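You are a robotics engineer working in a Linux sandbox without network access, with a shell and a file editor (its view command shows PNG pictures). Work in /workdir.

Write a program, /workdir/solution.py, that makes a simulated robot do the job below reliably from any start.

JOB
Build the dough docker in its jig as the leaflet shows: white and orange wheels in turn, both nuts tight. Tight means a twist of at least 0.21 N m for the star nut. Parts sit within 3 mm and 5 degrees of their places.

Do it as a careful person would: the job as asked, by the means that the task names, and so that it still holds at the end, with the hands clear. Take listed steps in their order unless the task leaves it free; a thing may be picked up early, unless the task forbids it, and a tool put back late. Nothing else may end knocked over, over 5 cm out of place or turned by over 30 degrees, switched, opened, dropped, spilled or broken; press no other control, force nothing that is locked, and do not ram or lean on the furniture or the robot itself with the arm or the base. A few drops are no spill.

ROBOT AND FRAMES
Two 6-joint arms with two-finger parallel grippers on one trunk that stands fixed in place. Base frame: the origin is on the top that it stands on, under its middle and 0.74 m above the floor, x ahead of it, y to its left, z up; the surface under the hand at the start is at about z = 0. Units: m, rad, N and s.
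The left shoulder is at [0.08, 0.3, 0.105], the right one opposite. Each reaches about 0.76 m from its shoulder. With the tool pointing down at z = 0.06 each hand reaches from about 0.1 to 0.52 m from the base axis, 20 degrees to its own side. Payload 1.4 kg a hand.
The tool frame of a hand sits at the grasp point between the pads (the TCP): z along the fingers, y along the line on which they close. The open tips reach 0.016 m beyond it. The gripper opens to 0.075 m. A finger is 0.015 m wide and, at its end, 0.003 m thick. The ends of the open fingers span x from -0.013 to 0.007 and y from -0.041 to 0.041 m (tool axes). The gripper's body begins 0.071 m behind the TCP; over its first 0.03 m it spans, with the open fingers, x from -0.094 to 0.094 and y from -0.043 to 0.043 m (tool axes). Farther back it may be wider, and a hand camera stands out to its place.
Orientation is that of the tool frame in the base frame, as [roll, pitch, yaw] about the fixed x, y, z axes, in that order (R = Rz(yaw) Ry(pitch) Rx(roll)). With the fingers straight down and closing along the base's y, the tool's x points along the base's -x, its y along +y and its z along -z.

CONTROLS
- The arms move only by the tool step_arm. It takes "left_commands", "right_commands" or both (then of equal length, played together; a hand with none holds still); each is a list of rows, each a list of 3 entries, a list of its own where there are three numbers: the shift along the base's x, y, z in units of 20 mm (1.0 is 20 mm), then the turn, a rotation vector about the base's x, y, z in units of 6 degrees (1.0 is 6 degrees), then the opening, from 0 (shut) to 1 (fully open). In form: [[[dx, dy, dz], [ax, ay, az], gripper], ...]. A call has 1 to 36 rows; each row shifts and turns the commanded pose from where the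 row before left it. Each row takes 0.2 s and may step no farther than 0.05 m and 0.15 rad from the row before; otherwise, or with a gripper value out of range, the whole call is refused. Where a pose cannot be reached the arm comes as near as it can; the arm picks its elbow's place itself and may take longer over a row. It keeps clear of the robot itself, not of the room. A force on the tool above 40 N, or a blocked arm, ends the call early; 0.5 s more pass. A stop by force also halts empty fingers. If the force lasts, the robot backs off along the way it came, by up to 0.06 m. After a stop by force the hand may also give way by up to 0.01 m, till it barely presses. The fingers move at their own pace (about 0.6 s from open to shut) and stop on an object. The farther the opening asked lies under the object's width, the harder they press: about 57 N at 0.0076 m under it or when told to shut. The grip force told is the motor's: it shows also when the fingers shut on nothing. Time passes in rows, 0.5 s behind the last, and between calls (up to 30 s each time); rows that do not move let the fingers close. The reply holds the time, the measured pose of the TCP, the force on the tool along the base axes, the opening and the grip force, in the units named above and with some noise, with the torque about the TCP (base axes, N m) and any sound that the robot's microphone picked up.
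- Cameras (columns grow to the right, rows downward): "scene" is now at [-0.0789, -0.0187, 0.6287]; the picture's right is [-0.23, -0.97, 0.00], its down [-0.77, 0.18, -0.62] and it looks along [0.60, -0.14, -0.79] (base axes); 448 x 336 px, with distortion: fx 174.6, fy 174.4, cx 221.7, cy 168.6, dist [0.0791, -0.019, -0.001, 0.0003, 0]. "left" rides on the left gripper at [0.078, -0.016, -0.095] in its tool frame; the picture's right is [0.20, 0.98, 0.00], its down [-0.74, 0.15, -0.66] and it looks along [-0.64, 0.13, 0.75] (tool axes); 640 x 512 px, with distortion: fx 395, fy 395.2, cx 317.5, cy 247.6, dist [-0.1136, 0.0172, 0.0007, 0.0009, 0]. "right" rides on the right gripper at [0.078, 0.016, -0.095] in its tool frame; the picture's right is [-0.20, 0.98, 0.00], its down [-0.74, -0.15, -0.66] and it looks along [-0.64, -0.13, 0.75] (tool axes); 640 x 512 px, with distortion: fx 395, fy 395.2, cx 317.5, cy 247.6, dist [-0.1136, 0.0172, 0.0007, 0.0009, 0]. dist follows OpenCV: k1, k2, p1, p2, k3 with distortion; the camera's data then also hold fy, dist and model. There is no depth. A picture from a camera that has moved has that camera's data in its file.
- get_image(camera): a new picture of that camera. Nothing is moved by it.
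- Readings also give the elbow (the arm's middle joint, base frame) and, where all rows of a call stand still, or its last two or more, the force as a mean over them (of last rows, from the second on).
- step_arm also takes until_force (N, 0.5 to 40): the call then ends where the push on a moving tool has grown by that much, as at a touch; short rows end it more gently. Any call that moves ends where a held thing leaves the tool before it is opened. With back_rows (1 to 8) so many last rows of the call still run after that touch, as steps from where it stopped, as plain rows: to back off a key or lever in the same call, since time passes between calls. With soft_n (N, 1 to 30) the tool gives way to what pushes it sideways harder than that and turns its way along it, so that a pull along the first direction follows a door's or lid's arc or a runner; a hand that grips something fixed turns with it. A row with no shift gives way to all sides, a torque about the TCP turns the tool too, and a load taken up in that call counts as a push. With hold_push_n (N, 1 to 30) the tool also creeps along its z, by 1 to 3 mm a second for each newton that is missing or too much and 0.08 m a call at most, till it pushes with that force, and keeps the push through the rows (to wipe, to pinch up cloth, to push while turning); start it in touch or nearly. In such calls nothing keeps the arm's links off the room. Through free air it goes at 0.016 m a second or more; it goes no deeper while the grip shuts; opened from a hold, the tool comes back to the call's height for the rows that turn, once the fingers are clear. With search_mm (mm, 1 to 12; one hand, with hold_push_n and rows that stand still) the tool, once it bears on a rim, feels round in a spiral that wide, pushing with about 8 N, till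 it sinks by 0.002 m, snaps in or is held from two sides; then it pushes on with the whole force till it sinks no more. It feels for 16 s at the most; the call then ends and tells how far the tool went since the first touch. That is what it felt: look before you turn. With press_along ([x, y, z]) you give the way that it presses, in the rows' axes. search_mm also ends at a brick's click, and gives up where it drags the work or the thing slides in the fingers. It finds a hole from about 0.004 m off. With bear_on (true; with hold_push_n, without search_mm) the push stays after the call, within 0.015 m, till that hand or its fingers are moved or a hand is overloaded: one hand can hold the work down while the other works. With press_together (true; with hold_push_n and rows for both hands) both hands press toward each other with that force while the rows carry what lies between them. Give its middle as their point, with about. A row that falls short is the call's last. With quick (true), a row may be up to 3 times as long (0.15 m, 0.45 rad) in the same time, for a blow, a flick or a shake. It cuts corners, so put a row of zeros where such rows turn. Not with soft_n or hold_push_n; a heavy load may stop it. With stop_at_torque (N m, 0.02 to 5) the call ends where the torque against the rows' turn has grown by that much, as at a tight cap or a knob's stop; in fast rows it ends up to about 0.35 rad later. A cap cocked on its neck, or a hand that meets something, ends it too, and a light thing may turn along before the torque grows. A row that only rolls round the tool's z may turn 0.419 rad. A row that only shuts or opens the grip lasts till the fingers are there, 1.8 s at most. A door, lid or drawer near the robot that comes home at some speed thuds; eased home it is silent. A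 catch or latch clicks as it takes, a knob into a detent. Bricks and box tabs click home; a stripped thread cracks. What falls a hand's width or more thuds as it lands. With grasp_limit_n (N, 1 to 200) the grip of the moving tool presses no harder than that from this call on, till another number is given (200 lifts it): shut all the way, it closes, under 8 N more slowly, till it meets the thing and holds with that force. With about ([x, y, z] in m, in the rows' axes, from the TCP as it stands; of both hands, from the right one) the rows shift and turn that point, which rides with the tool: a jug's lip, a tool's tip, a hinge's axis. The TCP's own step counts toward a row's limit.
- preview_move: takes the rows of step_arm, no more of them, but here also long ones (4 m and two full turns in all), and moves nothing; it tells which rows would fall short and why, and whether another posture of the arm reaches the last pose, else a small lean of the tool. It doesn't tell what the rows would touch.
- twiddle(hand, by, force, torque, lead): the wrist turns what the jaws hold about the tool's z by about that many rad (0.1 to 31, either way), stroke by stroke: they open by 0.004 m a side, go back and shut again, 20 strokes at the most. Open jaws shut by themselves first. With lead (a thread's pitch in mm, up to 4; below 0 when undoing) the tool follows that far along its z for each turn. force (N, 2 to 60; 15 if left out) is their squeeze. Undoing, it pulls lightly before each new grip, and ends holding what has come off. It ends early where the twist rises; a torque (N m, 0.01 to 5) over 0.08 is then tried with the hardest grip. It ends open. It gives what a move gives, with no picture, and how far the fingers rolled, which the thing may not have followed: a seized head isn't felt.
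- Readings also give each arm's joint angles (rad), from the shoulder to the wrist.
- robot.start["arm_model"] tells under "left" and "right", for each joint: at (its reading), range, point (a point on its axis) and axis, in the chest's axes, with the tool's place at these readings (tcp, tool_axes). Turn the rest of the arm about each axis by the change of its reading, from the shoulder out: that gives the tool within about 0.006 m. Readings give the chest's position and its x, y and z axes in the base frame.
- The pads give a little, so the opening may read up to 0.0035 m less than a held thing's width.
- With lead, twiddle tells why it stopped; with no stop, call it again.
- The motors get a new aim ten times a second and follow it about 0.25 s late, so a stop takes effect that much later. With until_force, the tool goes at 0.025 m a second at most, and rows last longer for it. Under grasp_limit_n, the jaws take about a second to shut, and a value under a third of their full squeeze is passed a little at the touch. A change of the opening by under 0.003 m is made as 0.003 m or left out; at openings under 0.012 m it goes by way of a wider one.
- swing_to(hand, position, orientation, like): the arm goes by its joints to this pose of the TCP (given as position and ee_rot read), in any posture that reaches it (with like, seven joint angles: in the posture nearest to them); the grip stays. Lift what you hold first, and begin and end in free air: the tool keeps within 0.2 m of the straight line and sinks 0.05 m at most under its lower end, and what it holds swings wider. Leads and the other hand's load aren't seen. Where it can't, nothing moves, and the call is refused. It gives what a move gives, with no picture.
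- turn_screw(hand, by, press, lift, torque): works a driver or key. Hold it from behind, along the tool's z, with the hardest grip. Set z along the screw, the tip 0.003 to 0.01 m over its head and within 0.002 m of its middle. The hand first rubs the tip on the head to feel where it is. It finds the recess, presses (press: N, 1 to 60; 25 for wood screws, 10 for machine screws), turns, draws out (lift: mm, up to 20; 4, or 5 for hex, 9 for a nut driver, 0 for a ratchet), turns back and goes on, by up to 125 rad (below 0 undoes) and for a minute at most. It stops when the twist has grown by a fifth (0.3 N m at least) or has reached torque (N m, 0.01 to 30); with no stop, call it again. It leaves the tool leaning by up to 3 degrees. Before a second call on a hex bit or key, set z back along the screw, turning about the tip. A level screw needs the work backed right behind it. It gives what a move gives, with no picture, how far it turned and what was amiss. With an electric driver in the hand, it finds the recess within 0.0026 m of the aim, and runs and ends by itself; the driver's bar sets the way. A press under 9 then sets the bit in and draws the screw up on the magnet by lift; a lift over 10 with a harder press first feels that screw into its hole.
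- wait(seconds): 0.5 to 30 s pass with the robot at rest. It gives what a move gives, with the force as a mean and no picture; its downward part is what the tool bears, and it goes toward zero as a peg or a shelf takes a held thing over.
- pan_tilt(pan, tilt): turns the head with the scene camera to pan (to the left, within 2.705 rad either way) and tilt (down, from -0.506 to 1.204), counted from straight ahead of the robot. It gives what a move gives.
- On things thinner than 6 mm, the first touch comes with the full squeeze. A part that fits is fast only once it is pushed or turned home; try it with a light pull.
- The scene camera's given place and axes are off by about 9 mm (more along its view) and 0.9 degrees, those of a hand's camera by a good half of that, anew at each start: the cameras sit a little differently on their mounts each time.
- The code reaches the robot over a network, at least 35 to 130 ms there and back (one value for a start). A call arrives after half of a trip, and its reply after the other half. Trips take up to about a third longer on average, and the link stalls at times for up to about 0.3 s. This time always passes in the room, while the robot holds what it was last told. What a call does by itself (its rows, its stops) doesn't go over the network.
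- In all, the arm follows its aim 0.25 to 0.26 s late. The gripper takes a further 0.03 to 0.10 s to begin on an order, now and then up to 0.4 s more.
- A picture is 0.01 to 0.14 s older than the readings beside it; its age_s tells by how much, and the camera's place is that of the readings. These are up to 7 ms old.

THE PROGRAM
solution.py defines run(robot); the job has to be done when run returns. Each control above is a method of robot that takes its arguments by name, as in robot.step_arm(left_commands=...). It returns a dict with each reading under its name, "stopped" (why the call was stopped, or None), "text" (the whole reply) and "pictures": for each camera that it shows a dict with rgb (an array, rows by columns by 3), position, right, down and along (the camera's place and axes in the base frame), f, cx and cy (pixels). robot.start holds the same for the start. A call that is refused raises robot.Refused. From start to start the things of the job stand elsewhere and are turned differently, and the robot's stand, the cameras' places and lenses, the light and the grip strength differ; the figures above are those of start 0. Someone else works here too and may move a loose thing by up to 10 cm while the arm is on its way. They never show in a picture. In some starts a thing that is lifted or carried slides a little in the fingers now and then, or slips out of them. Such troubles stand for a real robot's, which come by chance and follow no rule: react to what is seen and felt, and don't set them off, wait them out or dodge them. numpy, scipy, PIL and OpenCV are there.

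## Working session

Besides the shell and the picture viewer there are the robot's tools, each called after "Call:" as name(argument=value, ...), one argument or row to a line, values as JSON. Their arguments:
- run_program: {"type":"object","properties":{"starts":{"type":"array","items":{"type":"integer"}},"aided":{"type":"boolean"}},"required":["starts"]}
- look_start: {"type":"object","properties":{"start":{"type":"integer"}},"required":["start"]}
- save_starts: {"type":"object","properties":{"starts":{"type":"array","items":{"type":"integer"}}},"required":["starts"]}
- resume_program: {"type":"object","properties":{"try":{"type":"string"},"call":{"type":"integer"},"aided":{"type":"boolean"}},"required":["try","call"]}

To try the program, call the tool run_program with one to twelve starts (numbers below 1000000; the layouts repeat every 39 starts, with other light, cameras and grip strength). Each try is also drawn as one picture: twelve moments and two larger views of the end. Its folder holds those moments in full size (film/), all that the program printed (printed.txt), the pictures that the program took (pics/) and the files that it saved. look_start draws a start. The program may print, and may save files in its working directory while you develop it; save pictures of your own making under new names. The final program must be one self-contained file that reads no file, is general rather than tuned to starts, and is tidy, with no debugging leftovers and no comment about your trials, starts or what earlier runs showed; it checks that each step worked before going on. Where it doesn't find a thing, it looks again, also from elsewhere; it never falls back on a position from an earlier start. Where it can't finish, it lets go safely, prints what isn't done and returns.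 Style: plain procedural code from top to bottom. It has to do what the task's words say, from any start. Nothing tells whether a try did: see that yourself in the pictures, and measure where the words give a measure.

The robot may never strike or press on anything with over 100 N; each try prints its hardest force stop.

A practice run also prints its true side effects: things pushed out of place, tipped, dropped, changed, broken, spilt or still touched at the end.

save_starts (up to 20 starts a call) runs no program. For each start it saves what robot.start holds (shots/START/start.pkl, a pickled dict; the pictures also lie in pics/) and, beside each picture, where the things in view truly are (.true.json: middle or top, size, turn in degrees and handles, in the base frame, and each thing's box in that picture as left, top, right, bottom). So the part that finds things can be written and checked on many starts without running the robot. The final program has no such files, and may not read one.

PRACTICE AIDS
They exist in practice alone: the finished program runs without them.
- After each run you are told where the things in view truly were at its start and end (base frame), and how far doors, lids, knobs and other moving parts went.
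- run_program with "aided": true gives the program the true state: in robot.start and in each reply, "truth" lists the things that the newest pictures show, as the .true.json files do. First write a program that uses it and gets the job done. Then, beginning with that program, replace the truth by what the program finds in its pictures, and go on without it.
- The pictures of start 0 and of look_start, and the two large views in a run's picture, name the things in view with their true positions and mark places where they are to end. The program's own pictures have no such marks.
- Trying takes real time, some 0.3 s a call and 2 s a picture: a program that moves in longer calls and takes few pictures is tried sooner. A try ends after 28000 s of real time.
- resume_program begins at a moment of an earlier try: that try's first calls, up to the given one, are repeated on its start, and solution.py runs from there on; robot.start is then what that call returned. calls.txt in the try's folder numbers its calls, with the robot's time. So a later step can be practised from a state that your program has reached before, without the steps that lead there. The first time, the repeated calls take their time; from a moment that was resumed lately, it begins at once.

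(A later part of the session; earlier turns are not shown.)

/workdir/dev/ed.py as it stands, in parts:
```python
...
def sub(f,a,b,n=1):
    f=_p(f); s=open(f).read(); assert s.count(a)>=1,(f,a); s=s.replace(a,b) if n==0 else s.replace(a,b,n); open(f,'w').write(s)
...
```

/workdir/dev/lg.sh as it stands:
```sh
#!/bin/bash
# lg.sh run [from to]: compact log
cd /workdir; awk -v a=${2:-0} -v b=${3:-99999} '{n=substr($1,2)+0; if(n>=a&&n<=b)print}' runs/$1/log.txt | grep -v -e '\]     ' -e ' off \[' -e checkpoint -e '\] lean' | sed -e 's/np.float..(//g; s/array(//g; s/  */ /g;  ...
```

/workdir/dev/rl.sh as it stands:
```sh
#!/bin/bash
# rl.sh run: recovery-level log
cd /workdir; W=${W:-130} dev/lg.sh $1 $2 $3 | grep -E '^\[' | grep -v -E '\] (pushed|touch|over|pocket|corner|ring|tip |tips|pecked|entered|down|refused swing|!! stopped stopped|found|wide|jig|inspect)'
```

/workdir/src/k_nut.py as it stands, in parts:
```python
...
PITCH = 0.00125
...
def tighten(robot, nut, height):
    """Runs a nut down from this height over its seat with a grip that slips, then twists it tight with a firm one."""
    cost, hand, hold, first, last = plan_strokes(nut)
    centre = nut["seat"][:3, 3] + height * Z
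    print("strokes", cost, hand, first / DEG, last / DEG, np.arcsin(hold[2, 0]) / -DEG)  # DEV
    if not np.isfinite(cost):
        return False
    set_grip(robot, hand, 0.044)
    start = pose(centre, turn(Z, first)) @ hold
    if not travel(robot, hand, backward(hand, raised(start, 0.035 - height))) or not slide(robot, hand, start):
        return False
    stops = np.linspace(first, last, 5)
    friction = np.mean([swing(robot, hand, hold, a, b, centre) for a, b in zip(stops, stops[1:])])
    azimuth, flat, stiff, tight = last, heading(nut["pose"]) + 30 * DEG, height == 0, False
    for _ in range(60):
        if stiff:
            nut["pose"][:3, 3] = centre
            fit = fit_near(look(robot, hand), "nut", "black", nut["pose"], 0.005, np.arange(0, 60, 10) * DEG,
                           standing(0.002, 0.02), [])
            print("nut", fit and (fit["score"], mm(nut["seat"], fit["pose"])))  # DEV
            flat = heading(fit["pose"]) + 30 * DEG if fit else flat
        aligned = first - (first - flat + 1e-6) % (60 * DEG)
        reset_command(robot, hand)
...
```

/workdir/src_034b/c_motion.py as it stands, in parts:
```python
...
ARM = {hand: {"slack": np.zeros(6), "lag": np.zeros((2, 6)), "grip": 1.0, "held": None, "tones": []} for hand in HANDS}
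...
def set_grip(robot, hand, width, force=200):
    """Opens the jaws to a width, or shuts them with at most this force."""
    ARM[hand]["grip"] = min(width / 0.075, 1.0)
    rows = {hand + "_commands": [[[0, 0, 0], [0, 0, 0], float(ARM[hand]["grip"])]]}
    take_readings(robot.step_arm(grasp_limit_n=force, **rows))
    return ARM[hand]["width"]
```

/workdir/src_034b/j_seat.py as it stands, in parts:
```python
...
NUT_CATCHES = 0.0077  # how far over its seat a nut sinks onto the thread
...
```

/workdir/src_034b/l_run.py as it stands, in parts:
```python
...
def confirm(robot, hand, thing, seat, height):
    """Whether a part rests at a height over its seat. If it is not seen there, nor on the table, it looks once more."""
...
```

View /workdir/runs/035_start156/film.png

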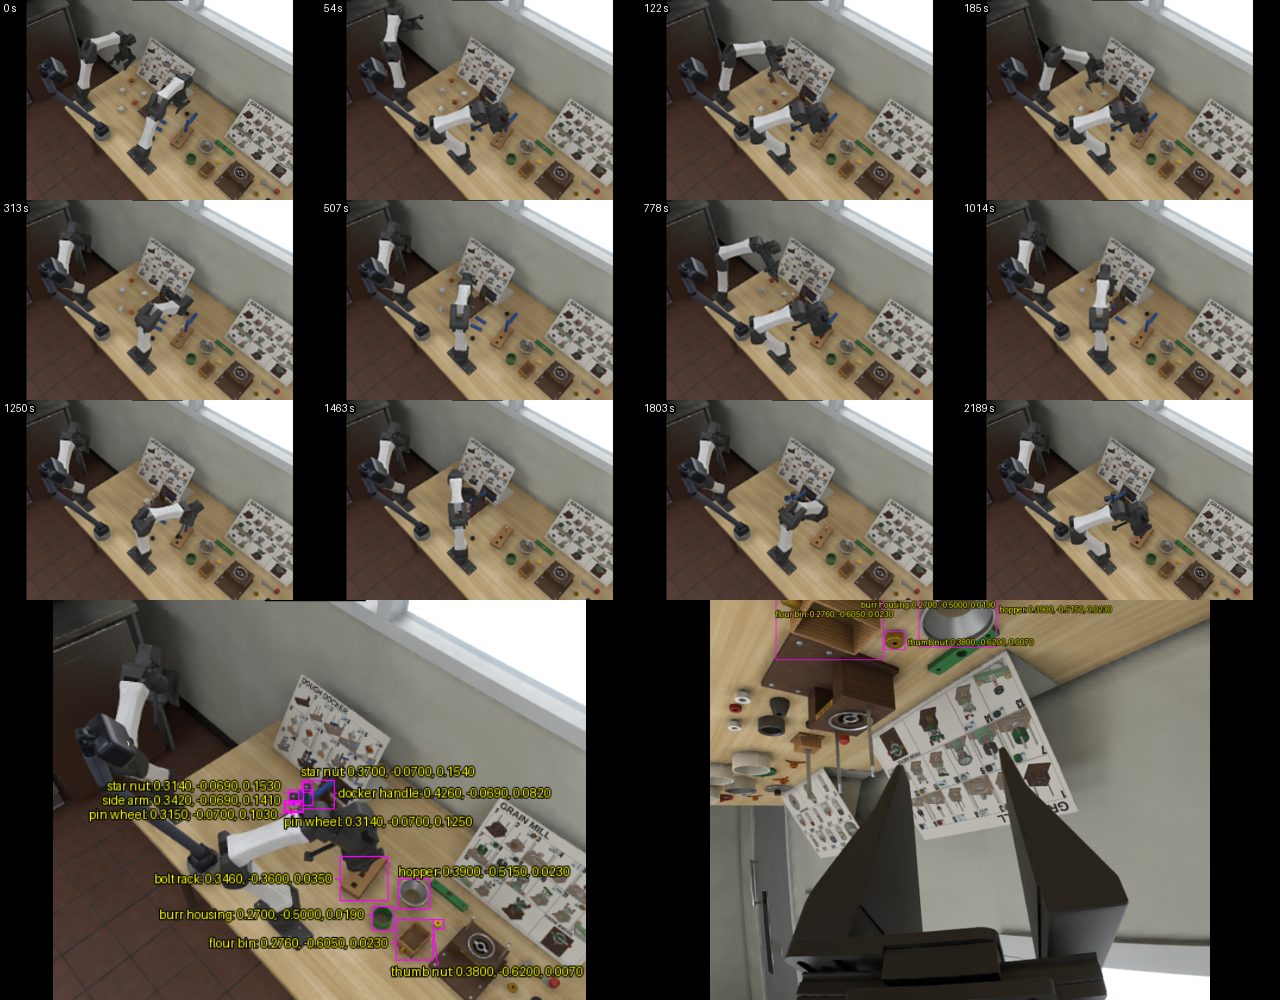

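```bash
cd /workdir && dev/rl.sh 035_start180 | awk 'NR>0' | grep -v -E '\] +firm|\] stroke ' | head -120 | cut -c1-140
```

```text
[154] STEP bolt None 0 cost 0.9 right (14.0), 16.0))
[158] located bolt (0.64, [0.02, -0.03, 0.26, -0.16, 0.32, 0.]))
[163] at grip [0.52 0.32 -0.07 -0.19 0.22 -0.02]
[166] in hand 0.83 0.83 [0.18 0.48 0.98 0.44 0.08 0.61]
[170] in hand 0.90 0.90 [-0.11 0.43 1.26 0.33 -0.11 -0.56]
[179] bolt in [-1.4 0.41 -0.6 0.14 0.35 0.14] [-4.6 -3.2 -0.6 -0.01 -0.08 -0.05]
[188] STEP bolt None 0 cost 0.6 right (44.0), 16.0))
[192] located bolt (0.73, [0.04, 0.02, 0.05, -0.61, 0.01, 0.]))
[197] at grip [0.87 -0.68 -0.03 0.1 0.09 -0.03]
[200] in hand 0.77 0.77 [-0.26 0.82 1.15 0.5 0.26 0.55]
[204] in hand 0.79 0.79 [-0.38 0.55 1.39 0.5 0.14 0.32]
[212] bolt in [-1.51 -0.89 -0.22 0. 0.23 0.03] [-3.2 -3.2 0. 0. -0.04 -0.03]
[222] STEP side arm blue 0 cost 13.5 right (-0.0), 29.0))
[226] located side arm (0.89, [-0.12, 0.9 , -0.4 , 0.01, 0.01, 0.08]))
[230] at grip [0.31 0.44 0.38 -0.23 0.16 0.2]
[233] in hand 0.69 0.69 [0.51 0.31 0.18 -0.03 -0.16 -0.83]
[237] in hand 0.69 0.69 [0.85 0.25 0.26 -0.17 0.28 -1.]
[239] in hand 0.66 0.66 [0.68 0.43 0.34 -0.04 0.29 -0.91]
[254] stuck [6.63 3.86 124.91 1.4 -2.22 -0.23] [-0.1 0.9 6.5 -0.11 0.07 -0.07]
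[256] stuck [4.76 5.54 126.05 4.73 -2.34 0.06] [1.9 2.7 6.7 -0.11 0.18 -0.01]
[258] stuck [3.41 3.18 125.31 -0.13 -1.84 -0.07] [1.6 3.8 5.8 -0.08 0.26 0.03]
[260] stuck [1.34 1.4 123.96 1.39 0.66 -0.05] [1.8 3.5 5.6 -0.12 0.14 0.]
[262] stuck [2.31 1.75 125.67 1.83 -3.89 -0.15] [1.6 2.6 5.9 -0.06 0.28 0.03]
[265] in hand 0.65 0.65 [0.5 -0.03 2.01 -0.14 3.54 -0.1]
[267] in hand 0.67 0.67 [1.11 -0.15 1.74 -0.22 3.44 -0.19]
[269] in hand 0.72 0.72 [0.19 -0.13 2.09 -0.13 3.47 0.04]
[289] in hand 0.69 0.69 [0.28 -0.06 2.15 -0. 3.56 0.01]
[291] in hand 0.66 0.66 [0.93 -0.12 1.83 -0.18 3.47 -0.1]
[293] in hand 0.70 0.70 [0.1 -0.11 2.14 0. 3.47 0.06]
[312] in hand 0.70 0.70 [0.66 -0.1 1.97 -0.14 3.53 -0.13]
[314] in hand 0.70 0.70 [1.26 -0.16 1.8 -0.1 3.68 -0.]
[316] in hand 0.73 0.73 [0.15 -0.11 2.12 -0.04 3.43 0.12]
[338] in hand 0.72 0.72 [0.88 -0.1 1.95 -0.09 3.6 -0.1]
[340] in hand 0.73 0.73 [1.18 -0.12 1.82 -0.09 3.63 -0.03]
[362] in hand 0.66 0.66 [0.32 -0.13 2.28 0.02 3.83 0.09]
[364] in hand 0.71 0.71 [1.22 -0.16 1.97 0.02 3.92 0.04]
[366] in hand 0.76 0.76 [0.18 -0.11 2.28 -0.12 3.79 0.12]
[384] in hand 0.68 0.68 [0.97 -0.16 1.99 -0.01 3.73 -0.12]
[386] in hand 0.65 0.65 [1.12 -0.2 1.91 -0.1 3.69 -0.06]
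[388] in hand 0.75 0.75 [0.28 -0.12 2.31 -0.27 3.94 0.11]
[406] stuck [2.04 2.81 127.26 1.18 -0.92 -0.02] [0.8 1. 7.5 -0.12 0.27 -0.05]
[408] stuck [-0.41 -0.3 120.96 2.63 -0.51 -0.05] [1. 2.7 1. -0.09 0. -0.05]
[422] STEP wheel white 0 cost 2.5 left (-0.0), 27.0))
[428] located wheel (0.77, [-1.37, -1.53, -1.18, -0.09, -0.1 , 0.02]))
[432] at grip [0.51 -0.41 0.27 0.08 0.47 0.31]
[435] in hand 0.66 0.66 [-0.92 0.34 0.03 -0.01 0.17 -0.98]
[439] in hand 0.76 0.76 [-1.13 0.3 0.11 -0.01 0.14 -1.01]
[460] STEP wheel orange 0 cost 1.4 left (-0.0), 22.0))
[465] located wheel (0.81, [-1.57, -0.97, -0.79, -0.2 , 0.1 , -0.04]))
[470] at grip [0.41 0.32 -0.42 0.06 0. 0.09]
[473] in hand 0.79 0.79 [-0.01 0.29 0.4 -0.02 -0.09 -0.76]
[477] in hand 0.83 0.83 [0.12 0.32 0.32 -0.02 -0.05 -0.78]
[497] STEP wheel white 0 cost 0.7 left (-37.0), 22.0))
[502] located wheel None
[502] look around
[583] STEP wheel white 1 cost 0.8 left (-37.0), 22.0))
[588] located wheel (0.76, [-0.63, 0.31, -0.95, -0.06, -0.03, 0.21]))
[592] at grip [-0.86 -0.44 0.03 0.04 -0. -0.17]
[595] in hand 0.65 0.65 [-0.05 0.45 0.48 -0.1 -0.11 0.04]
[599] in hand 0.80 0.80 [-0.24 0.54 0.55 0.02 0.04 0.02]
[617] STEP wheel orange 0 cost 0.7 right (143.0), 27.0))
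[625] located wheel (0.86, [-1.01, 0.28, 0.26, 0.12, -0. , 0.02]))
[630] at grip [-0.09 -0.4 -0.58 0.24 -0.09 -0.15]
[633] in hand 0.88 0.88 [0.83 -0.56 0.27 -0.1 0.18 0.47]
[637] in hand 0.78 0.78 [1.08 -0.73 0.39 -0.17 0.1 0.54]
[659] STEP wheel white 0 cost 0.5 left (-144.0), 22.0))
[666] located wheel (0.7, [0.57, -0.56, -0.61, -0.19, 0.05, 0.26]))
[673] at grip [0.74 -0.09 -0.01 0.52 0.37 0.16]
[676] in hand 0.73 0.73 [1.27 0.67 -0.04 0.29 0.15 -0.39]
[680] in hand 0.75 0.75 [1.46 0.72 0.1 0.11 0.11 -0.28]
[702] STEP handle blue 0 cost 2.3 right (89.0), 45.0))
[709] located handle (0.64, [-0.49, 1.96, 0.35, 0.76, 0.26, -0.24]))
[713] at grip [-0.33 -0.03 -0.19 -0.18 0. 0.11]
[716] in hand 0.75 0.75 [1.23 -0.03 -0.95 -0.5 -0.98 -0.68]
[720] in hand 0.84 0.84 [1.15 -0.6 -0.92 -0.9 -1.1 -0.83]
[751] STEP side arm blue 0 cost 1.6 right (-0.0), 29.0))
[755] located side arm (0.84, [0.85, -1.34, -0.98, -0.04, -0.17, 0.01]))
[760] at grip [0.38 0.26 -0.01 0.12 -0.07 -0.08]
[763] in hand 0.70 0.70 [0.17 -0.17 0.06 0.08 0.02 0.34]
[767] in hand 0.66 0.66 [0.08 -0.17 0.27 0.04 0.39 0.21]
[769] in hand 0.73 0.73 [0.25 -0.12 0.2 0.18 0.31 -0.05]
[771] in hand 0.67 0.67 [0.05 -0.2 0.25 -0.06 0.28 0.21]
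[798] STEP nut black 0 cost 0.8 left (-91.0), 22.0))
[805] located nut (0.96, [0.25, 0.06, -0.66, -0.01, 0.05, -0.83]))
[809] at grip [-0.46 -0.09 -0.33 -0.18 -0.21 0.02]
[812] in hand 0.90 0.90 [0.26 -0.04 0.38 -0.11 -0.03 -0.82]
[816] in hand 0.88 0.88 [0.23 0.09 0.45 -0. 0.02 -1.48]
[832] strokes 4.87 left 0.0 -90.0 29.99
[1042] nut (0.82), [0.31, 0.54, -1.15, -0.59, 0.74, 90.33]))
[1059] STEP nut black 0 cost 1.2 right (150.0), 22.0))
[1067] located nut (0.96, [1.19, -0.36, 0.2 , 0.09, -0.09, 0.36]))
[1073] at grip [-0.52 0.18 0.17 -0.55 -0.08 -0.13]
[1076] in hand 0.87 0.87 [0.08 0.13 -0.19 -0.03 0.21 -0.2]
[1081] in hand 0.74 0.74 [0.9 -0.39 0.32 -0.4 -0.01 -0.15]
[1093] strokes 1.46 left 10.0 -110.0 29.99
[1212] !! stopped in row 18 (left hand): the held thing left the tool; the commanded pose is now the measured one
[1212] cut short: time_s: 2596.4
[1223] !! stopped in row 16 (left hand): the held thing left the tool; the commanded pose is now the measured one
[1223] cut short: time_s: 2623.0
[1229] !! stopped in row 18 (left hand): the held thing left the tool; the commanded pose is now the measured one
[1229] cut short: time_s: 2637.6
[1235] !! stopped in row 16 (left hand): the held thing left the tool; the commanded pose is now the measured one
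[1235] cut short: time_s: 2651.7
[1241] !! stopped in row 16 (left hand): the held thing left the tool; the commanded pose is now the measured one
[1241] cut short: time_s: 2665.6
[1247] !! stopped in row 18 (left hand): the held thing left the tool; the commanded pose is now the measured one
[1247] cut short: time_s: 2680.2
[1253] !! stopped in row 15 (left hand): the held thing left the tool; the commanded pose is now the measured one
[1253] cut short: time_s: 2693.9
[1259] !! stopped in row 16 (left hand): the held thing left the tool; the commanded pose is now the measured one
[1259] cut short: time_s: 2708.1
[1270] !! stopped in row 15 (left hand): the held thing left the tool; the commanded pose is now the measured one
[1270] cut short: time_s: 2734.4
[1281] !! stopped in row 18 (left hand): the held thing left the tool; the commanded pose is now the measured one
[1281] cut short: time_s: 2762.4
[1302] !! stopped in row 18 (left hand): the held thing left the tool; the commanded pose is now the measured one
[1302] cut short: time_s: 2815.8
[1313] !! stopped in row 18 (left hand): the held thing left the tool; the commanded pose is now the measured one
[1313] cut short: time_s: 2843.8
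[1314] !! stopped (left hand): the held thing left the tool; the commanded pose is now the measured one
```

```bash
cd /workdir && dev/lg.sh 035_start128 740 1020 | cut -c1-130 | head -90
```

```text
[744] stroke 0.02 0.05 0.03 12.1
[749] stroke 0.00 0.05 0.03 11.8
[754] stroke 0.00 0.05 0.03 11.5
[759] stroke 0.06 0.05 0.03 11.9
[764] stroke 0.10 0.05 0.02 10.6
[769] stroke 0.08 0.05 0.02 8.6
[774] stroke 0.08 0.05 0.02 9.2
[779] stroke 0.06 0.05 0.02 8.4
[784] stroke 0.05 0.05 0.03 6.3
[789] !! stopped in row 16 (left hand): the held thing left the tool; the commanded pose is now the measured one
[789] !! stopped stopped in row 16 (left hand): the held thing left the tool; the commanded pose is now the measured one
[789] cut short: time_s: 1743.7
[790] stroke -0.03 0.05 0.0 37.7
[795] stroke 0.06 0.05 0.02 11.7
[800] stroke 0.02 0.05 0.02 9.6
[805] stroke 0.21 0.05 0.03 10.8
[807] nut (0.76), [0.44, -0.16, -1.51, -0.74, -0.03, 18.7]))
[811] firm -14 0.26 0.03
[812] firm -17 0.41 0.03
[813] firm -20 0.42 0.03
[819] inspect nut (0.92, [0.14, 0.75, -0.66, 0.07, 0.33, 12.47]))
[823] tip 2 0.00 2 [0.27 0.69 0.35]
[823] STEP nut black 0 cost 1.0 left (-91.0), 22.0))
[828] located nut (0.91, [-1.02, 0.65, -0.87, 0.04, 0.07, -0.3]))
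[835] at grip [-0.99 -0.05 1.31 -0.19 -0.52 0.04]
[838] in hand 0.90 0.90 [-0.1 -0.83 1.88 0.03 -0.17 -1.66]
[842] in hand 0.77 0.77 [0.05 -0.7 2.02 0.09 0.11 -0.52]
[842] tips (0, 0) [1] [-0. -0.43 0.15]
[849] over [0.15 0.17 2.83] [0. 0. 0.] true -0.0 0.0 z -0.5 lean 0
[851] pecked [-1.85 1.2 -6.12] [-0.1 0.4 1.5 -0.03 -0.05 -0.01]
[856] inspect nut (0.95, [0.77, 0.82, 0.34, -0.22, 0.02, 60.06]))
[856] strokes 1.59 left 10.0 -110.0 29.99
[868] stroke 0.06 0.02 0.03 10.0
[873] stroke 0.06 0.02 0.03 10.7
[878] stroke 0.06 0.02 0.03 11.8
[883] stroke 0.05 0.02 0.03 15.7
[888] stroke 0.03 0.02 0.03 12.3
[893] stroke 0.05 0.02 0.03 12.2
[898] stroke 0.03 0.02 0.03 11.8
[903] stroke 0.08 0.02 0.03 11.9
[908] stroke 0.06 0.02 0.03 11.8
[913] stroke 0.07 0.02 0.03 11.3
[918] stroke 0.03 0.02 0.03 11.5
[923] stroke 0.06 0.02 0.03 11.9
[928] stroke 0.05 0.02 0.03 12.0
[933] stroke 0.02 0.02 0.03 15.8
[938] stroke 0.02 0.02 0.03 15.1
[943] stroke 0.04 0.02 0.03 13.0
[948] stroke 0.04 0.02 0.03 11.5
[953] stroke 0.07 0.02 0.03 15.4
[958] stroke 0.03 0.02 0.03 12.1
[963] stroke 0.12 0.02 0.03 10.9
[968] stroke 0.25 0.02 0.03 12.3
[970] nut (0.79), [-0.92, 0.74, -1.82, -1.28, 0.8 , 60.35]))
[974] firm -33 0.26 0.03
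[975] firm -36 0.24 0.03
[976] firm -39 0.25 0.03
[977] firm -42 0.23 0.03
[978] firm -45 0.30 0.03
[979] firm -48 0.29 0.03
[980] firm -51 0.27 0.03
[981] firm -54 0.31 0.03
[982] firm -57 0.28 0.03
[983] firm -60 0.28 0.03
[984] firm -63 0.29 0.03
[985] firm -66 0.32 0.03
[986] firm -69 0.29 0.03
[987] firm -72 0.29 0.03
[988] firm -75 0.34 0.03
[989] firm -78 0.32 0.03
[990] firm -81 0.63 0.03
[997] inspect nut (0.88, [-0.62, 0.8 , -0.43, 0.25, -0.52, 74.33]))
[997] strokes 3.45 left 20.0 -100.0 29.99
[1006] nut (0.79), [0.22, -0.39, -1.42, -1.36, -0.07, 14.7]))
[1010] firm -18 0.37 0.03
[1011] firm -21 0.70 0.03
[1017] inspect nut (0.93, [-0.13, 1.14, -0.49, 0.07, -0.17, 12.55]))
[1019] The docker is built and both nuts are tight.
```

```bash
cd /workdir && grep -E 'stroke|firm|\] nut|inspect|STEP|look around' runs/035_start180/log.txt | awk '{n=substr($1,2)+0; if(n>=830)print}' | sed -e 's/np.float..(//g; s/array(//g; s/  */ /g; s/\([0-9]\.[0-9][0-9][0-9][0-9]\)[0-9]*/\1/g; s/ [0-9]*s\]/]/' | awk '/\] stroke /{printf "%s%s/%s/%s ", $1,$3,$5*1000,$6; next}{print "\n" substr($0,1,110)}' | grep -v '^$' | cut -c1-2500 | head -70
```

```text
[832] strokes 4.8750 left 0.0 -90.0 29.9999
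[845]-0.02/31.4/14.1 [850]0.04/31.4/10.6 [855]0.01/31.4/9.6 [860]0.04/31.4/10.1 [865]0.03/31.4/9.6 [870]0.02/31.4/10.0 [875]0.01/31.4/9.6 [880]0.02/31/9.8 [885]0.04/31/9.5 [890]0.07/31/10.3 [895]0.03/30.7/13.9 [900]0.02/31/10.6 [905]0.01/30.7/9.5 [910]0.01/30.7/9.9 [915]0.05/30.7/9.8 [920]-0.01/30.7/9.8 [925]0.02/30.4/9.8 [930]0.06/30.7/9.9 [935]0.02/30.4/9.9 [940]0.02/30.4/10.1 [945]0.02/30.4/10.1 [950]0.02/30.7/10.1 [955]0.01/30.7/10.9 [960]0.01/30.7/10.5 [965]0.02/30.7/10.4 [970]0.01/30.7/10.0 [975]0.01/31/10.3 [980]0.06/31/10.1 [985]0.01/31/10.3 [990]0.03/31/10.6 [995]0.00/31/10.4 [1000]0.03/31/10.7 [1005]0.03/31.4/10.6 [1010]0.03/31.4/8.2 [1015]0.01/31.4/9.6 [1020]-0.01/31.4/9.7 [1025]0.00/31.4/10.3 [1030]0.06/31/8.8 [1035]0.11/30/11.1 [1040]0.14/31.4/14.6 
[1042] nut (0.8264), [ 0.31, 0.54, -1.15, -0.59, 0.74, 90.33]))
[1046] firm -63 0.28 0.0307
[1047] firm -66 0.38 0.0307
[1048] firm -69 0.40 0.0307
[1049] firm -72 0.44 0.0307
[1055] inspect nut (0.91, [-0.03, 1.19, -0.46, 0.07, 0.33, 82.64]))
[1059] STEP nut black 0 cost 1.2 right (150.0), 22.0))
[1093] inspect nut (0.95, [ -0.44, 0.24, -0.86, -0.33, -0.64, -121.24]))
[1093] strokes 1.4679 left 10.0 -110.0 29.9999
[1107]0.01/31.4/12.1 [1112]0.02/31.4/10.2 [1117]0.01/31.4/10.0 [1122]0.06/31.4/10.2 [1127]0.02/31.4/10.2 [1132]0.02/31.4/9.6 [1137]0.04/31.4/10.1 [1142]0.01/31/9.9 [1147]0.00/31/9.8 [1152]0.00/31/9.9 [1157]0.01/31/10.0 [1162]-0.01/31/9.3 [1167]0.03/30.7/9.3 [1172]0.07/30.7/9.1 [1177]0.05/30.7/10.5 [1182]0.02/30.7/9.5 [1187]0.04/30.7/10.5 [1192]0.02/30.7/9.5 [1197]0.04/30.4/10.2 [1202]0.08/30.7/10.6 [1207]0.05/30.7/9.1 [1213]0.00/0/38.9 [1218]0.03/30.4/10.1 [1224]-0.05/0/20.0 [1230]-0.01/0/28.3 [1236]0.00/0/0.0 [1242]0.02/0/14.7 [1248]-0.04/0/0.0 [1254]-0.05/0/2.2 [1260]-0.06/0/0.1 [1265]0.08/30.4/10.0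 [1271]-0.04/0/7.6 [1276]0.10/30.4/9.5 [1282]-0.01/0/22.5 [1287]0.06/30.4/8.5 [1292]0.08/29.7/10.9 [1297]0.09/29/10.7 [1303]-0.04/0/15.0 [1308]0.08/28.4/14.4 [1314]-0.03/0/0.1 [1320]-0.06/0/39.5 [1325]0.06/28.7/13.0 [1330]0.04/29.7/12.6 [1335]0.05/29/9.2 [1340]0.00/20.8/1.4 [1345]0.07/28.7/13.7 [1350]0.06/30/9.8 [1356]-0.03/0/17.2 [1361]0.09/30/12.5 [1367]-0.04/0/39.7 [1373]-0.04/0/38.7 [1379]-0.06/0/20.0 [1384]0.07/29/12.8 [1390]-0.04/0/39.5 [1395]0.05/29.7/13.2 [1401]-0.03/0/39.4 [1406]0.05/30.4/12.2 [1411]0.06/30/13.6 [1417]-0.05/0/0.2 [1423]-0.01/0/39.5 
[1430] inspect nut (0.92, [ 0.73, 0.96, -3.78, 1.1 , -0.35, -106.93]))
[1430] strokes 1.4679 left 10.0 -110.0 29.9999
[1443]-0.01/0/0.8 [1448]0.07/29/10.4 [1454]-0.05/0/7.7 [1459]0.09/28.7/14.3 [1464]0.08/28.7/13.6 [1470]-0.02/0/1.0 [1476]-0.01/0/8.5 [1482]-0.04/0/39.6 [1488]0.00/0/31.2 [1494]-0.02/0/5.0 [1500]0.02/0/16.0 [1506]-0.03/0/4.0 [1511]0.10/29.4/11.4 [1517]0.03/0/2.0 [1523]0.01/0/23.3 [1528]0.09/29.7/12.4 [1533]-0.01/18.2/2.3 [1539]-0.06/0/0.1 [1545]-0.03/0/0.3 [1550]0.07/29/9.4 [1555]0.07/29/8.9 [1560]0.07/29.7/12.6 [1566]-0.04/0/0.1 [1571]0.04/24.8/2.5 [1577]-0.02/0/39.6 [1582]-0.02/19.5/3.2 [1587]-0.03/24.4/2.2 [1593]-0.05/0/0.0 [1599]0.00/0/39.7 [1605]-0.02/0.7/0.2 [1610]0.03/20.1/1.2 [1616]-0.04/0/0.1 [1622]-0.01/0/6.2 [1627]0.11/29.7/12.5 [1632]0.07/29.7/12.3 [1637]0.11/30.4/14.0 [1643]-0.04/0/24.9 [1649]-0.04/0/29.1 [1655]-0.05/0/3.1 [1660]0.09/30.4/8.8 [1666]0.00/0/38.8 [1671]0.06/30.7/8.1 [1676]0.07/30.4/7.4 [1682]-0.03/0/0.0 [1688]-0.05/0/1.9 [1693]0.05/30/10.5 [1699]-0.02/0/32.6 [1705]-0.04/0/18.2 [1710]0.01/19.1/2.6 [1716]-0.01/0/9.0 [1721]0.01/20.5/2.0 [1727]-0.01/0.3/0.0 [1733]-0.03/0/39.4 [1738]0.05/28.7/14.2 [1744]-0.02/0/3.6 [1750]-0.05/0/12.1 [1755]0.02/29.7/12.5 [1760]0.08/29/8.9 [1766]-0.02/0/0.0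 [1772]-0.03/0/39.4 
[1779] inspect nut (0.89, [ 0.82, 1.16, -3.61, 0.96, -0.56, -106.42]))
[1779] strokes 1.4679 left 10.0 -110.0 29.9999
[1792]-0.01/0/8.6 [1798]-0.04/0/10.0 [1803]0.09/30/12.7 [1809]-0.07/0/39.5 [1815]-0.03/0/0.8 [1821]-0.04/0.7/0.1 [1826]0.03/28.4/8.9 [1832]-0.08/0/38.5 [1838]-0.03/0/4.6 [1843]0.03/30/12.3 [1848]0.10/29.4/9.8 [1854]-0.05/0/38.8 [1859]0.04/20.5/1.8 [1864]0.08/28.7/13.0 [1870]-0.03/0/0.0 [1876]-0.02/0/39.5 [1882]-0.06/0/4.0 [1887]0.11/30/13.7 [1892]0.10/29.4/10.9 [1898]-0.01/0/39.8 [1904]-0.01/0/15.8 [1910]-0.04/0/0.0 [1916]-0.05/0/0.1 [1922]-0.06/0/4.2 [1927]0.05/30/14.0 [1932]0.08/30.4/14.0 [1938]-0.01/0/0.0 [1944]-0.04/0/0.0 [1950]-0.06/0/0.0 [1956]0.00/0/39.1 [1961]0.06/29.4/11.9 [1967]-0.02/0/39.1 [1973]0.00/0/0.0 [1978]0.04/20.5/2.2 [1983]0.00/17.8/1.9 [1988]0.00/23.4/2.3 [1993]0.03/22.1/1.1 [1999]-0.04/0/39.3 [2005]0.01/0/12.8 [2011]-0.03/0/34.7 [2016]0.02/22.1/1.2 [2022]0.01/0/0.2 [2028]-0.02/0/35.8 [2033]0.05/29.7/12.8 [2039]-0.04/0/5.6 [2045]-0.01/0/10.5 [2050]0.03/20.5/2.2 [2055]0.09/30.4/8.9 [2061]-0.01/0/17.9 [2067]-0.04/0/25.2 [2072]0.06/29.4/11.4 [2078]-0.04/0/39.2 [2084]0.00/0/5.8 [2089]0.04/30/13.5 [2095]-0.02/0/9.5 [2101]-0.01/0/39.6 [2106]0.00/29/10.8 [2112]-0.01/0/39.2 [2117]0.04/30/12.7 [2123]-0.02/0/40.0 
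[2130] inspect nut (0.9, [ 0.83, 1.17, -3.55, 0.95, -0.5 , -106.57]))
[2130] look around
[2207] strokes 1.4679 left 10.0 -110.0 29.9999
[2216] nut (0.7379), [ -0.33, 0.33, -1.85, 0.11, -0.9 , -106.27]))
[2220] firm -19 0.42 0.0307
[2226] inspect nut (0.92, [ 0.38, 0.76, -0.05, 0.36, -0.27, -106.84]))
[2226] strokes 4.8750 left 0.0 -90.0 29.9999
[2235] nut (0.8036), [ 0.22, 0.22, -1.31, -0.94, 0.56, 88.74]))
[2239] firm -4 0.36 0.0307
[2240] firm -7 0.47 0.0307
[2246] inspect nut (0.88, [ 1.42, 0.99, 0.59, -0.23, -0.04, 88.34]))
```

```bash
cd /workdir && grep -n "NUT_CATCHES" src/*.py | head -20; grep -n "def inspect" -A42 src/*.py | cut -d- -f3- | cut -c1-150
```

```text
src/j_seat.py:6:NUT_CATCHES = 0.0077  # how far over its seat a nut sinks onto the thread
src/j_seat.py:204:        let_go(robot, hand, thing, raised(seat, NUT_CATCHES * (kind == "nut")), BOLT_TOP)
src/k_nut.py:17:            margin, room = columns(hand, tools, np.array([[0, NUT_CATCHES, 0.035]]), opening(nut), [nut])
src/l_run.py:56:        height = NUT_CATCHES / 2
src/l_run.py:78:                return confirm(robot, hand, thing, seat, NUT_CATCHES * (kind == "nut"))
src/l_run.py:92:        height = NUT_CATCHES * (part_in(step) is None)
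src/j_seat.py:251:def inspect(robot, hand, looks, thing=None, seat=None):
    """Finds where the bolts' tips are and tells whether a part is seen at this pose."""
    tips = [apply(bolt["seat"], BOLT_TIP) for bolt in seated("bolt")]
    unseen = [bolt for bolt in seated("bolt") if all(gap(nut["seat"], bolt["seat"]) > 0.01 for nut in seated("nut"))]
    seen, views = thing is None or thing["kind"] == "bolt", []
    middle = np.mean(tips, 0) - 0.01 * Z if seen else seat[:3, 3] + 0.015 * Z
    if not seen:
        thing["pose"] = spun(seat, (heading(thing["pose"]) - heading(seat)) * (thing["kind"] in ("wheel", "nut")))
    for view in views_of_stack(robot, hand, np.vstack(tips + [middle + box((-0.025, 0.025), (-0.025, 0.025), [0])]), looks):
        views.append(view)
        seen = seen or find_seated(view, thing, seat)
        unseen = [bolt for bolt in unseen if not find_tip(views, bolt)]
        if seen and not unseen:
            break
    return seen and not any(thing is bolt for bolt in unseen)
```

```bash
cd /workdir && for d in runs/035_* runs/034_*; do echo -n "${d#runs/}: "; grep -E '\] stroke|firm' $d/log.txt | awk '/\] strokes /{if(n||f)printf "[%d light, %d firm, end %s] ",n,f,l; n=0;f=0;next} /\] stroke /{n++} /firm/{f++; l=$5} END{printf "[%d light, %d firm, end %s]\n",n,f,l}'; done
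```

```text
035_start128: [28 light, 3 firm, end 0.42] [21 light, 17 firm, end 0.63] [0 light, 2 firm, end 0.70]
035_start138: [55 light, 4 firm, end 0.45] [41 light, 39 firm, end 0.50] [0 light, 2 firm, end 0.48]
035_start151: [45 light, 4 firm, end 0.43] [21 light, 17 firm, end 0.43] [0 light, 8 firm, end 0.51]
035_start156: [19 light, 5 firm, end 0.43] [20 light, 49 firm, end 0.53] [0 light, 6 firm, end 0.48]
035_start160: [20 light, 3 firm, end 0.43] [20 light, 32 firm, end 0.49] [0 light, 2 firm, end 0.59]
035_start163: [38 light, 7 firm, end 0.45] [40 light, 50 firm, end 0.48] [0 light, 2 firm, end 0.54]
035_start170: [20 light, 3 firm, end 0.43] [20 light, 34 firm, end 0.54] [0 light, 1 firm, end 0.42]
035_start174: [45 light, 4 firm, end 0.45] [20 light, 34 firm, end 0.52] [0 light, 2 firm, end 0.47]
035_start180: [40 light, 4 firm, end 0.44] [60 light, 0 firm, end 0.44] [60 light, 0 firm, end 0.44] [60 light, 0 firm, end 0.44] [0 light, 1 firm, end 0.42] [0 light, 2 firm, end 0.47]
035_start183: [38 light, 5 firm, end 0.51] [40 light, 40 firm, end 0.44] [0 light, 6 firm, end 0.46]
035_start187: [20 light, 5 firm, end 0.44] [20 light, 34 firm, end 0.62] [0 light, 1 firm, end 0.44]
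035_start193: [25 light, 3 firm, end 0.47] [21 light, 24 firm, end 0.49] [0 light, 2 firm, end 0.51]
034_start117: [19 light, 2 firm, end 0.38] [21 light, 11 firm, end 0.58] [0 light, 1 firm, end 0.50]
034_start119: [21 light, 2 firm, end 0.43] [21 light, 21 firm, end 0.50] [0 light, 1 firm, end 0.49]
034_start120: [20 light, 2 firm, end 0.40] [20 light, 25 firm, end 0.64] [0 light, 1 firm, end 0.54]
034_start122: [20 light, 3 firm, end 0.39] [20 light, 47 firm, end 0.48] [0 light, 1 firm, end 0.47]
034_start125: [20 light, 2 firm, end 0.42] [20 light, 24 firm, end 0.49] [0 light, 1 firm, end 0.52]
034_start128: [0 light, 0 firm, end ]
034_start135: [20 light, 3 firm, end 0.39] [20 light, 25 firm, end 0.43] [0 light, 1 firm, end 0.50]
034_start136: [20 light, 3 firm, end 0.45] [20 light, 25 firm, end 0.49] [0 light, 1 firm, end 0.50]
034_start138: [0 light, 0 firm, end ]
034_start141: [24 light, 2 firm, end 0.43] [21 light, 11 firm, end 0.78] [0 light, 1 firm, end 0.55]
034_start142: [27 light, 2 firm, end 0.39] [21 light, 19 firm, end 0.63] [0 light, 1 firm, end 0.51]
034_start151: [0 light, 0 firm, end ]
```

```bash
cd /workdir && sed -n 175,250p src/j_seat.py
```

```text
    bolts = bolts_for(kind, seat)
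    aims = [[(0, 0), (0, 0), (2, 0), (-2, 0), (0, 2), (0, -2), (4, 0), (-4, 0)] for _ in bolts]
    pitches, spread = [(9, 9), (9, 4)] if len(bolts) == 2 else [(0, 0)], (0.001, 0.001, 0.001)
    while all(aims) and sight_tips(robot, hand, seat, bolts, spread):
        for bolt, own, pitch in zip(bolts, aims, pitches):
            if not peck(robot, hand, seat, bolt, turn(Z, azimuth_of(tool_pose(hand)))[:, :2] @ own[0] / 1000, pitch):
                own.pop(0)
                break
        else:
            if kind == "nut" or take_down(robot, hand, seat, drop):
                return holding(hand)
            aims = [own[1:] for own in aims]
        if not holding(hand):
            return False
        lowest = apply(held_pose(hand), SHAPES[kind]["skin"])[:, 2].min()
        lift(robot, hand, BOLT_TOP + 0.01 - lowest)
        spread = (0.002, 0.002, 0.0005)
    return False


def mount_part(robot, hand, seat):
    """Carries the held part to its seat and lets go of it there. False if it still holds it."""
    thing, choice = ARM[hand]["held"], choose_turn(hand, seat)
    if choice is None:
        return False
    kind, (seat, drop) = thing["kind"], choice
    there = travel(robot, hand, backward(hand, carrying(hand, raised(seat, entry_height(kind, seat) + 0.016))))
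    placed = there and holding(hand) and (seat_bolt(robot, hand, seat) if kind == "bolt" else thread_on(robot, hand, seat, drop))
    if placed or not holding(hand):
        let_go(robot, hand, thing, raised(seat, NUT_CATCHES * (kind == "nut")), BOLT_TOP)
    return not holding(hand)


def views_of_stack(robot, hand, points, count):
    """Yields pictures of these points from different sides."""
    options, rays = postures_seeing(hand, points, 0.17, 0.27, 0.02), []
    if len(options):
        lines = points.mean(0) - (forward(hand, options) @ mount(hand))[:, :3, 3]
        lines /= np.linalg.norm(lines, axis=1)[:, None]
    for _ in range(count * (len(options) > 0)):
        alike = np.max([np.abs(lines[:, 2] + 0.7)] + [np.abs(lines @ ray) for ray in rays], axis=0)
        best = (alike + 0.08 * np.linalg.norm(options - joints(hand), axis=1)).argmin()
        rays.append(lines[best])
        if travel(robot, hand, options[best]):
            yield look(robot, hand)


def find_tip(views, bolt):
    """Looks for the tip of a bolt that may lean far over in its pocket. True if two views agree on it."""
    home = apply(bolt["seat"], BOLT_TIP)
    for radius in (0.008, 0.032):
        set_tip(bolt, home)
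        lines = [line for view in views for line in sight_line(view, bolt, radius)]
        for pair in combinations(lines, 2):
            tip = meeting_point(pair, home, (0.02, 0.02, 0.003))
            near = [(eye, ray) for eye, ray in lines if np.linalg.norm(np.cross(tip - eye, ray)) < 0.002]
            if len(near) > 1 and abs(tip[2] - home[2]) < 0.004 and np.linalg.norm(tip - home) < 0.035:
                doubt = 0.001 if np.linalg.norm(tip - home) < 0.003 else 0.008
                set_tip(bolt, meeting_point(near, home, (doubt, doubt, 0.002)))
                print("tip", len(views), radius, len(near), (tip_of(bolt) - home) * 1000)  # DEV
                return True
    return False


def find_seated(view, thing, seat):
    """Whether a part is seen at its seat, or on its bolts' lean just beside it."""
    kind = thing["kind"]
    yaws = np.array(LOOKS[kind][2] if kind in ("wheel", "nut") else (-3, 0, 3)) * DEG
    fit = fit_near(view, kind, thing["colour"], thing["pose"], 0.008, yaws, standing(0.002, 0.03), in_the_way(view, [thing]))
    print("inspect", kind, fit and (round(float(fit["score"]), 2), mm(seat, fit["pose"])))  # DEV
    if fit and (np.abs(fit["pose"][:3, 3] - seat[:3, 3]) < [0.01, 0.01, 0.005]).all():
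        thing["pose"] = fit["pose"]
        return True
    return False
```

```bash
cd /workdir && python3 - <<'E'
exec(open('/workdir/dev/ed.py').read())
f='src/k_nut.py'
sub(f,'for _ in range(60):','for _ in range(70):',1)
sub(f,'''        set_grip(robot, hand, 0.044)
        if tight:
            break
        centre[2] = max(centre[2] - PITCH * (aligned - azimuth) / (2 * np.pi), nut["seat"][2, 3])
        flat, stiff = azimuth, twist > 0.12
''','''        slipped = ARM[hand]["width"] < 0.027
        set_grip(robot, hand, 0.044)
        if tight:
            break
        height -= PITCH * (aligned - azimuth) / (2 * np.pi)
        centre[2] = nut["seat"][2, 3] + max(height, 0)
        flat, stiff = azimuth, twist > 0.12 or slipped or height < -0.002
''',1)
sub('src/l_run.py','''        height = NUT_CATCHES / 2
        if not confirm(robot, hand, nut, nut["seat"], height):
            break
''','''        if not confirm(robot, hand, nut, nut["seat"], NUT_CATCHES / 2):
            break
        height = np.clip(nut["pose"][2, 3] - nut["seat"][2, 3], 0, NUT_CATCHES)
''',1)
E
dev/mk.sh x_all; grep -n "^\(1205\|1206\|1207\|1208\|1209\|1210\|1211\|1212\)\b" runs/035_start180/calls.txt | cut -c1-150; grep -n "checkpoint" runs/035_start180/log.txt | tail -8; ls dev/x_*.py
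```

```text
2343 solution.py
1205:1205 2577.6 s step_arm
1206:1206 2579.3 s step_arm
1207:1207 2583.5 s step_arm
1208:1208 2584.6 s step_arm
1209:1209 2585.4 s swing_to
1210:1210 2589.7 s step_arm
1211:1211 2591.3 s step_arm
1212:1212 2596.4 s step_arm
199:[702 1530s] checkpoint
212:[751 1644s] checkpoint
230:[798 1740s] checkpoint
289:[1059 2237s] checkpoint
1914:[2130 4823s] checkpoint
1916:[2207 4977s] checkpoint
1921:[2226 5014s] checkpoint
1928:[2248 5059s] checkpoint
dev/x_all.py
dev/x_arm.py
dev/x_bolt.py
dev/x_bolt2.py
dev/x_cal.py
dev/x_ctl.py
dev/x_dropb.py
dev/x_dropbase.py
dev/x_fric.py
dev/x_n.py
dev/x_n2.py
dev/x_n3.py
dev/x_prev.py
dev/x_prev2.py
dev/x_quick.py
dev/x_round.py
dev/x_s.py
dev/x_survey.py
```

```bash
cd /workdir && for r in 035_start156 035_start160; do echo == $r; grep -B6 -A2 'look around' runs/$r/log.txt | sed -e 's/np.float..(//g; s/array(//g; s/  */ /g' | cut -c1-140; done
```

```text
== 035_start156
[300 707s] inspect wheel (0.96, [-0.12, -0.83, 2.46, -0.28, 0.14, -1.28]))
[304 724s] tip 2 0.008 2 [0.71 0.07 0.4 ]
[304 724s] tip 2 0.008 2 [0.39 0.04 0.37]
[304 724s] checkpoint
[304 724s] STEP wheel orange 0 cost 1.4 right (-37.0), 27.0))
[309 737s] located wheel None
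[309 737s] look around
[309 737s] checkpoint
[381 864s] found 13
== 035_start160
[179 404s] in hand 0.73 0.73 [ 0.53 -0.04 0.15 -0.22 0.09 -0.4 ]
[181 408s] in hand 0.72 0.72 [ 0.44 0.01 0.16 -0.11 0.05 -0.3 ]
[183 412s] in hand 0.81 0.81 [ 0.73 0.02 0.12 -0.03 0.05 -0.42]
[185 416s] in hand 0.75 0.75 [ 0.25 -0.07 0.23 -0.06 0.08 -0.58]
[185 416s] tips (0.02, -0.04) [1, 0] [1.15 0.51 0.14 0. 0. 0. ]
[188 420s] in hand 0.86 0.86 [ 0.34 0.06 0.15 -0.08 0.23 -0.18]
[192 427s] look around
[192 427s] checkpoint
[228 489s] found 13
```

```bash
cd /workdir && W=170 dev/lg.sh 035_start160 165 260 | head -50; sed -n 185,193p runs/035_start160/calls.txt; sed -n 60,175p src/j_seat.py
```

```text
[165] in hand 0.77 0.77 [0.46 -0.12 0.15 -0.14 0.08 -0.52]
[167] in hand 0.89 0.89 [0.66 -0.08 0.16 -0.08 0.18 -0.65]
[167] tips (-0.0, 0.02) [1, 1] [-0.37 0.49 -0.53 -0.21 0.86 -0.67]
[172] over [-0.5 -0.23 3.95] [0. 0. 0.] true -1.5 -0.1 z 1.4 lean 0
[174] pecked [-1.09 1.61 -1.62] [-0.7 -0.7 3.2 0.02 -0.03 -0.03]
[177] in hand 0.82 0.82 [0.55 -0.02 0.15 -0.18 0.09 -0.34]
[179] in hand 0.73 0.73 [0.53 -0.04 0.15 -0.22 0.09 -0.4]
[181] in hand 0.72 0.72 [0.44 0.01 0.16 -0.11 0.05 -0.3]
[183] in hand 0.81 0.81 [0.73 0.02 0.12 -0.03 0.05 -0.42]
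[185] in hand 0.75 0.75 [0.25 -0.07 0.23 -0.06 0.08 -0.58]
[185] tips (0.02, -0.04) [1, 0] [1.15 0.51 0.14 0. 0. 0.]
[188] in hand 0.86 0.86 [0.34 0.06 0.15 -0.08 0.23 -0.18]
[192] look around
[228] found 13
[236] tip 2 0.00 2 [0.54 0.83 -0.58]
[236] tip 2 0.00 2 [0.24 0.71 -0.62]
[236] STEP side arm blue 1 cost 7.0 left (-0.0), 29.0))
[241] located side arm (0.83, [-1.59, -0.22, -1.44, -0.07, 0.12, -0.05]))
[246] at grip [-0.06 0.31 -0.77 -0.13 0.26 0.07]
[249] in hand 0.85 0.85 [0.61 -0.01 0.22 -0.01 0.24 -0.2]
[253] in hand 0.89 0.89 [0.58 -0.04 0.17 0. 0.17 -0.2]
[255] in hand 0.88 0.88 [0.55 -0.04 0.2 -0.03 0.18 -0.12]
[255] tips (-0.0, 0.02) [1, 1] [-0.26 0.01 -0.36 -0.16 -0.05 -0.32]
[259] over [-0.13 -0.16 2.71] [0. 0. 0.] true -0.6 -0.2 z 1.3 lean 0
185 416.3 s get_image
186 417.2 s swing_to
187 420.4 s step_arm
188 420.5 s get_image
189 422.4 s step_arm
190 424.0 s step_arm
191 424.9 s step_arm
192 426.9 s step_arm
193 427.9 s swing_to


def meeting_point(lines, guess, spread):
    """The point nearest to lines of sight and to a guess, which is good to `spread` along x, y and z."""
    normal, pull = np.diag(np.array(spread) ** -2.0), np.zeros(3)
    for eye, ray in lines:
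        across = (np.eye(3) - np.outer(ray, ray)) / 0.0004 ** 2
        normal, pull = normal + across, pull + across @ (eye - guess)
    return guess + np.linalg.solve(normal, pull)


def tip_of(bolt):
    return apply(bolt["pose"], BOLT_TIP)


def set_tip(bolt, tip):
    """Leans a bolt in its pocket so that its tip is at this point."""
    lean = rotmat(np.cross(Z, tip - bolt["seat"][:3, 3]) / BOLT_TIP[2])
    bolt["pose"] = pose(tip - lean @ BOLT_TIP, lean)


def bolts_for(kind, seat):
    """The seated bolts that pass through a part at this seat, the near one first."""
    bolts = [bolt for bolt in seated("bolt") if gap(bolt["seat"], seat) < (0.035 if kind == "side arm" else 0.015)]
    return sorted(bolts, key=lambda bolt: bolt["seat"][0, 3])


def over(seat, bolt, tip, height, pitch=0.0):
    """The pose of a part that has the hole for this bolt at a height over a tip, and its far end raised by `pitch`."""
    hole = (bolt["seat"][:3, 3] - seat[:3, 3]) * [1, 1, 0]
    return pose(tip + height * Z, rotmat(-pitch * DEG * WORLD["jig"][:3, 1])) @ pose(-hole, seat[:3, :3])


def sight_tips(robot, hand, seat, bolts, spread):
    """Finds the bolts' tips anew, from just over them or, if the held part hides one, from beside them."""
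    lines, heading_axes = [[] for _ in bolts], turn(Z, azimuth_of(tool_pose(hand)))
    back = -0.025 * (ARM[hand]["held"]["kind"] == "handle")
    for offset in ((0, 0), (back, 0.028), (back, -0.028), (back + 0.02, 0.04), (back + 0.02, -0.04)):
        place = tip_of(bolts[0]) + heading_axes[:, :2] @ offset
        slide(robot, hand, carrying(hand, over(seat, bolts[0], place, 0.015)), 0.005, free=True)
        view = look(robot, hand)
        if not locate_in_hand(view):
            return False
        lines = [own or sight_line(view, bolt, 0.008) for bolt, own in zip(bolts, lines)]
        if all(lines):
            break
    print("tips", offset, [len(own) for own in lines], 1000 * np.array([meeting_point(own, tip_of(bolt), spread) - tip_of(bolt) for own, bolt in zip(lines, bolts)]).ravel())  # DEV
    for bolt, own in zip(bolts, lines):
        set_tip(bolt, meeting_point(own, tip_of(bolt), spread))
    return all(lines)


def peck(robot, hand, seat, bolt, aim, pitches):
    """Lowers one hole of the held part gently onto a bolt's tip and stands the bolt upright. True if the tip is in.

    A bolt leans over at the least push and the part cannot slide on it, so nothing but the aim finds the hole.
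    """
    hole = apply(inverse(seat), bolt["seat"][:3, 3]) * [1, 1, 0]
    point, tip = apply(ARM[hand]["held"]["in hand"], hole), tip_of(bolt) + aim
    home = apply(bolt["seat"], BOLT_TIP)

    def at(place, height, pitch):
        return carrying(hand, over(seat, bolt, place, height, pitch))

    def depth():
        return tip[2] - apply(tool_pose(hand), point)[2]

    slide(robot, hand, at(tip, 0.004, pitches[0]), 0.004, free=True)
    settle(robot, hand, at(tip, 0.003, pitches[0]), point, (0.6, 0.6, 1.2), 6)
    print("over", (apply(tool_pose(hand), point) - tip) * 1000, aim * 1000, aim_error(robot, hand, bolt, hole))  # DEV
    slide(robot, hand, at(tip, -0.0015, pitches[1]), 0.002)
    sink(robot, hand, point, 0.0045)
    print("pecked", (apply(tool_pose(hand), point) - tip) * 1000, feel(hand))  # DEV
    if np.linalg.norm((tip - home)[:2]) > 0.004:
        tip[:2] = home[:2]
        press(robot, hand, at(tip, -depth(), pitches[1]), point, -0.7 * Z)
        set_tip(bolt, tip - aim)
    if 0.002 < depth() < 0.005:
        slide(robot, hand, at(tip, -depth() - 0.001, pitches[1]), 0.002)
        sink(robot, hand, point, 0.003)
        print("entered", (apply(tool_pose(hand), point) - tip) * 1000, feel(hand))  # DEV
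    if depth() > (0.0035 if ARM[hand]["held"]["kind"] == "nut" else 0.005):
        return True
    if depth() < 0.002:
        set_tip(bolt, [*tip_of(bolt)[:2], np.clip(tip[2] - depth() + 0.0005, BOLT_TOP - 0.004, BOLT_TOP + 0.004)])
    return False


def take_down(robot, hand, seat, drop):
    """Takes the held part down its bolts to `drop` above its seat. Where it sticks, it is drawn back and rocked."""
    rocks = [(0, 0, 4), (0, 0, -4)] * (ARM[hand]["held"]["kind"] == "handle") + [(2, 0, 0), (-2, 0, 0), (0, 2, 0), (0, -2, 0)]
    lean = np.eye(4)
    while holding(hand):
        goal = max(held_pose(hand)[2, 3] - seat[2, 3] - 0.018, drop)
        slide(robot, hand, carrying(hand, raised(seat, goal) @ lean), 0.005)
        height = held_pose(hand)[2, 3] - seat[2, 3]
        if height > goal + 0.006:
            print("stuck", mm(seat, held_pose(hand)), feel(hand))  # DEV
            if not rocks:
                return False
            lean = pose(rotation=rotmat(np.multiply(rocks.pop(0), DEG)))
            slide(robot, hand, carrying(hand, raised(seat, height + 0.004) @ lean), 0.005)
        elif goal == drop:
            print("down", mm(seat, held_pose(hand)), drop, feel(hand))  # DEV
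            return True
    return False


def thread_on(robot, hand, seat, drop):
    """Sets a part on the tips of its bolts, the near one first, and takes it down them.

    The camera tells least about the distance to a tip. A clean miss tells the tip's height, and with it that distance;
    after further misses the aim is varied.
    """
    kind = ARM[hand]["held"]["kind"]
    bolts = bolts_for(kind, seat)
```

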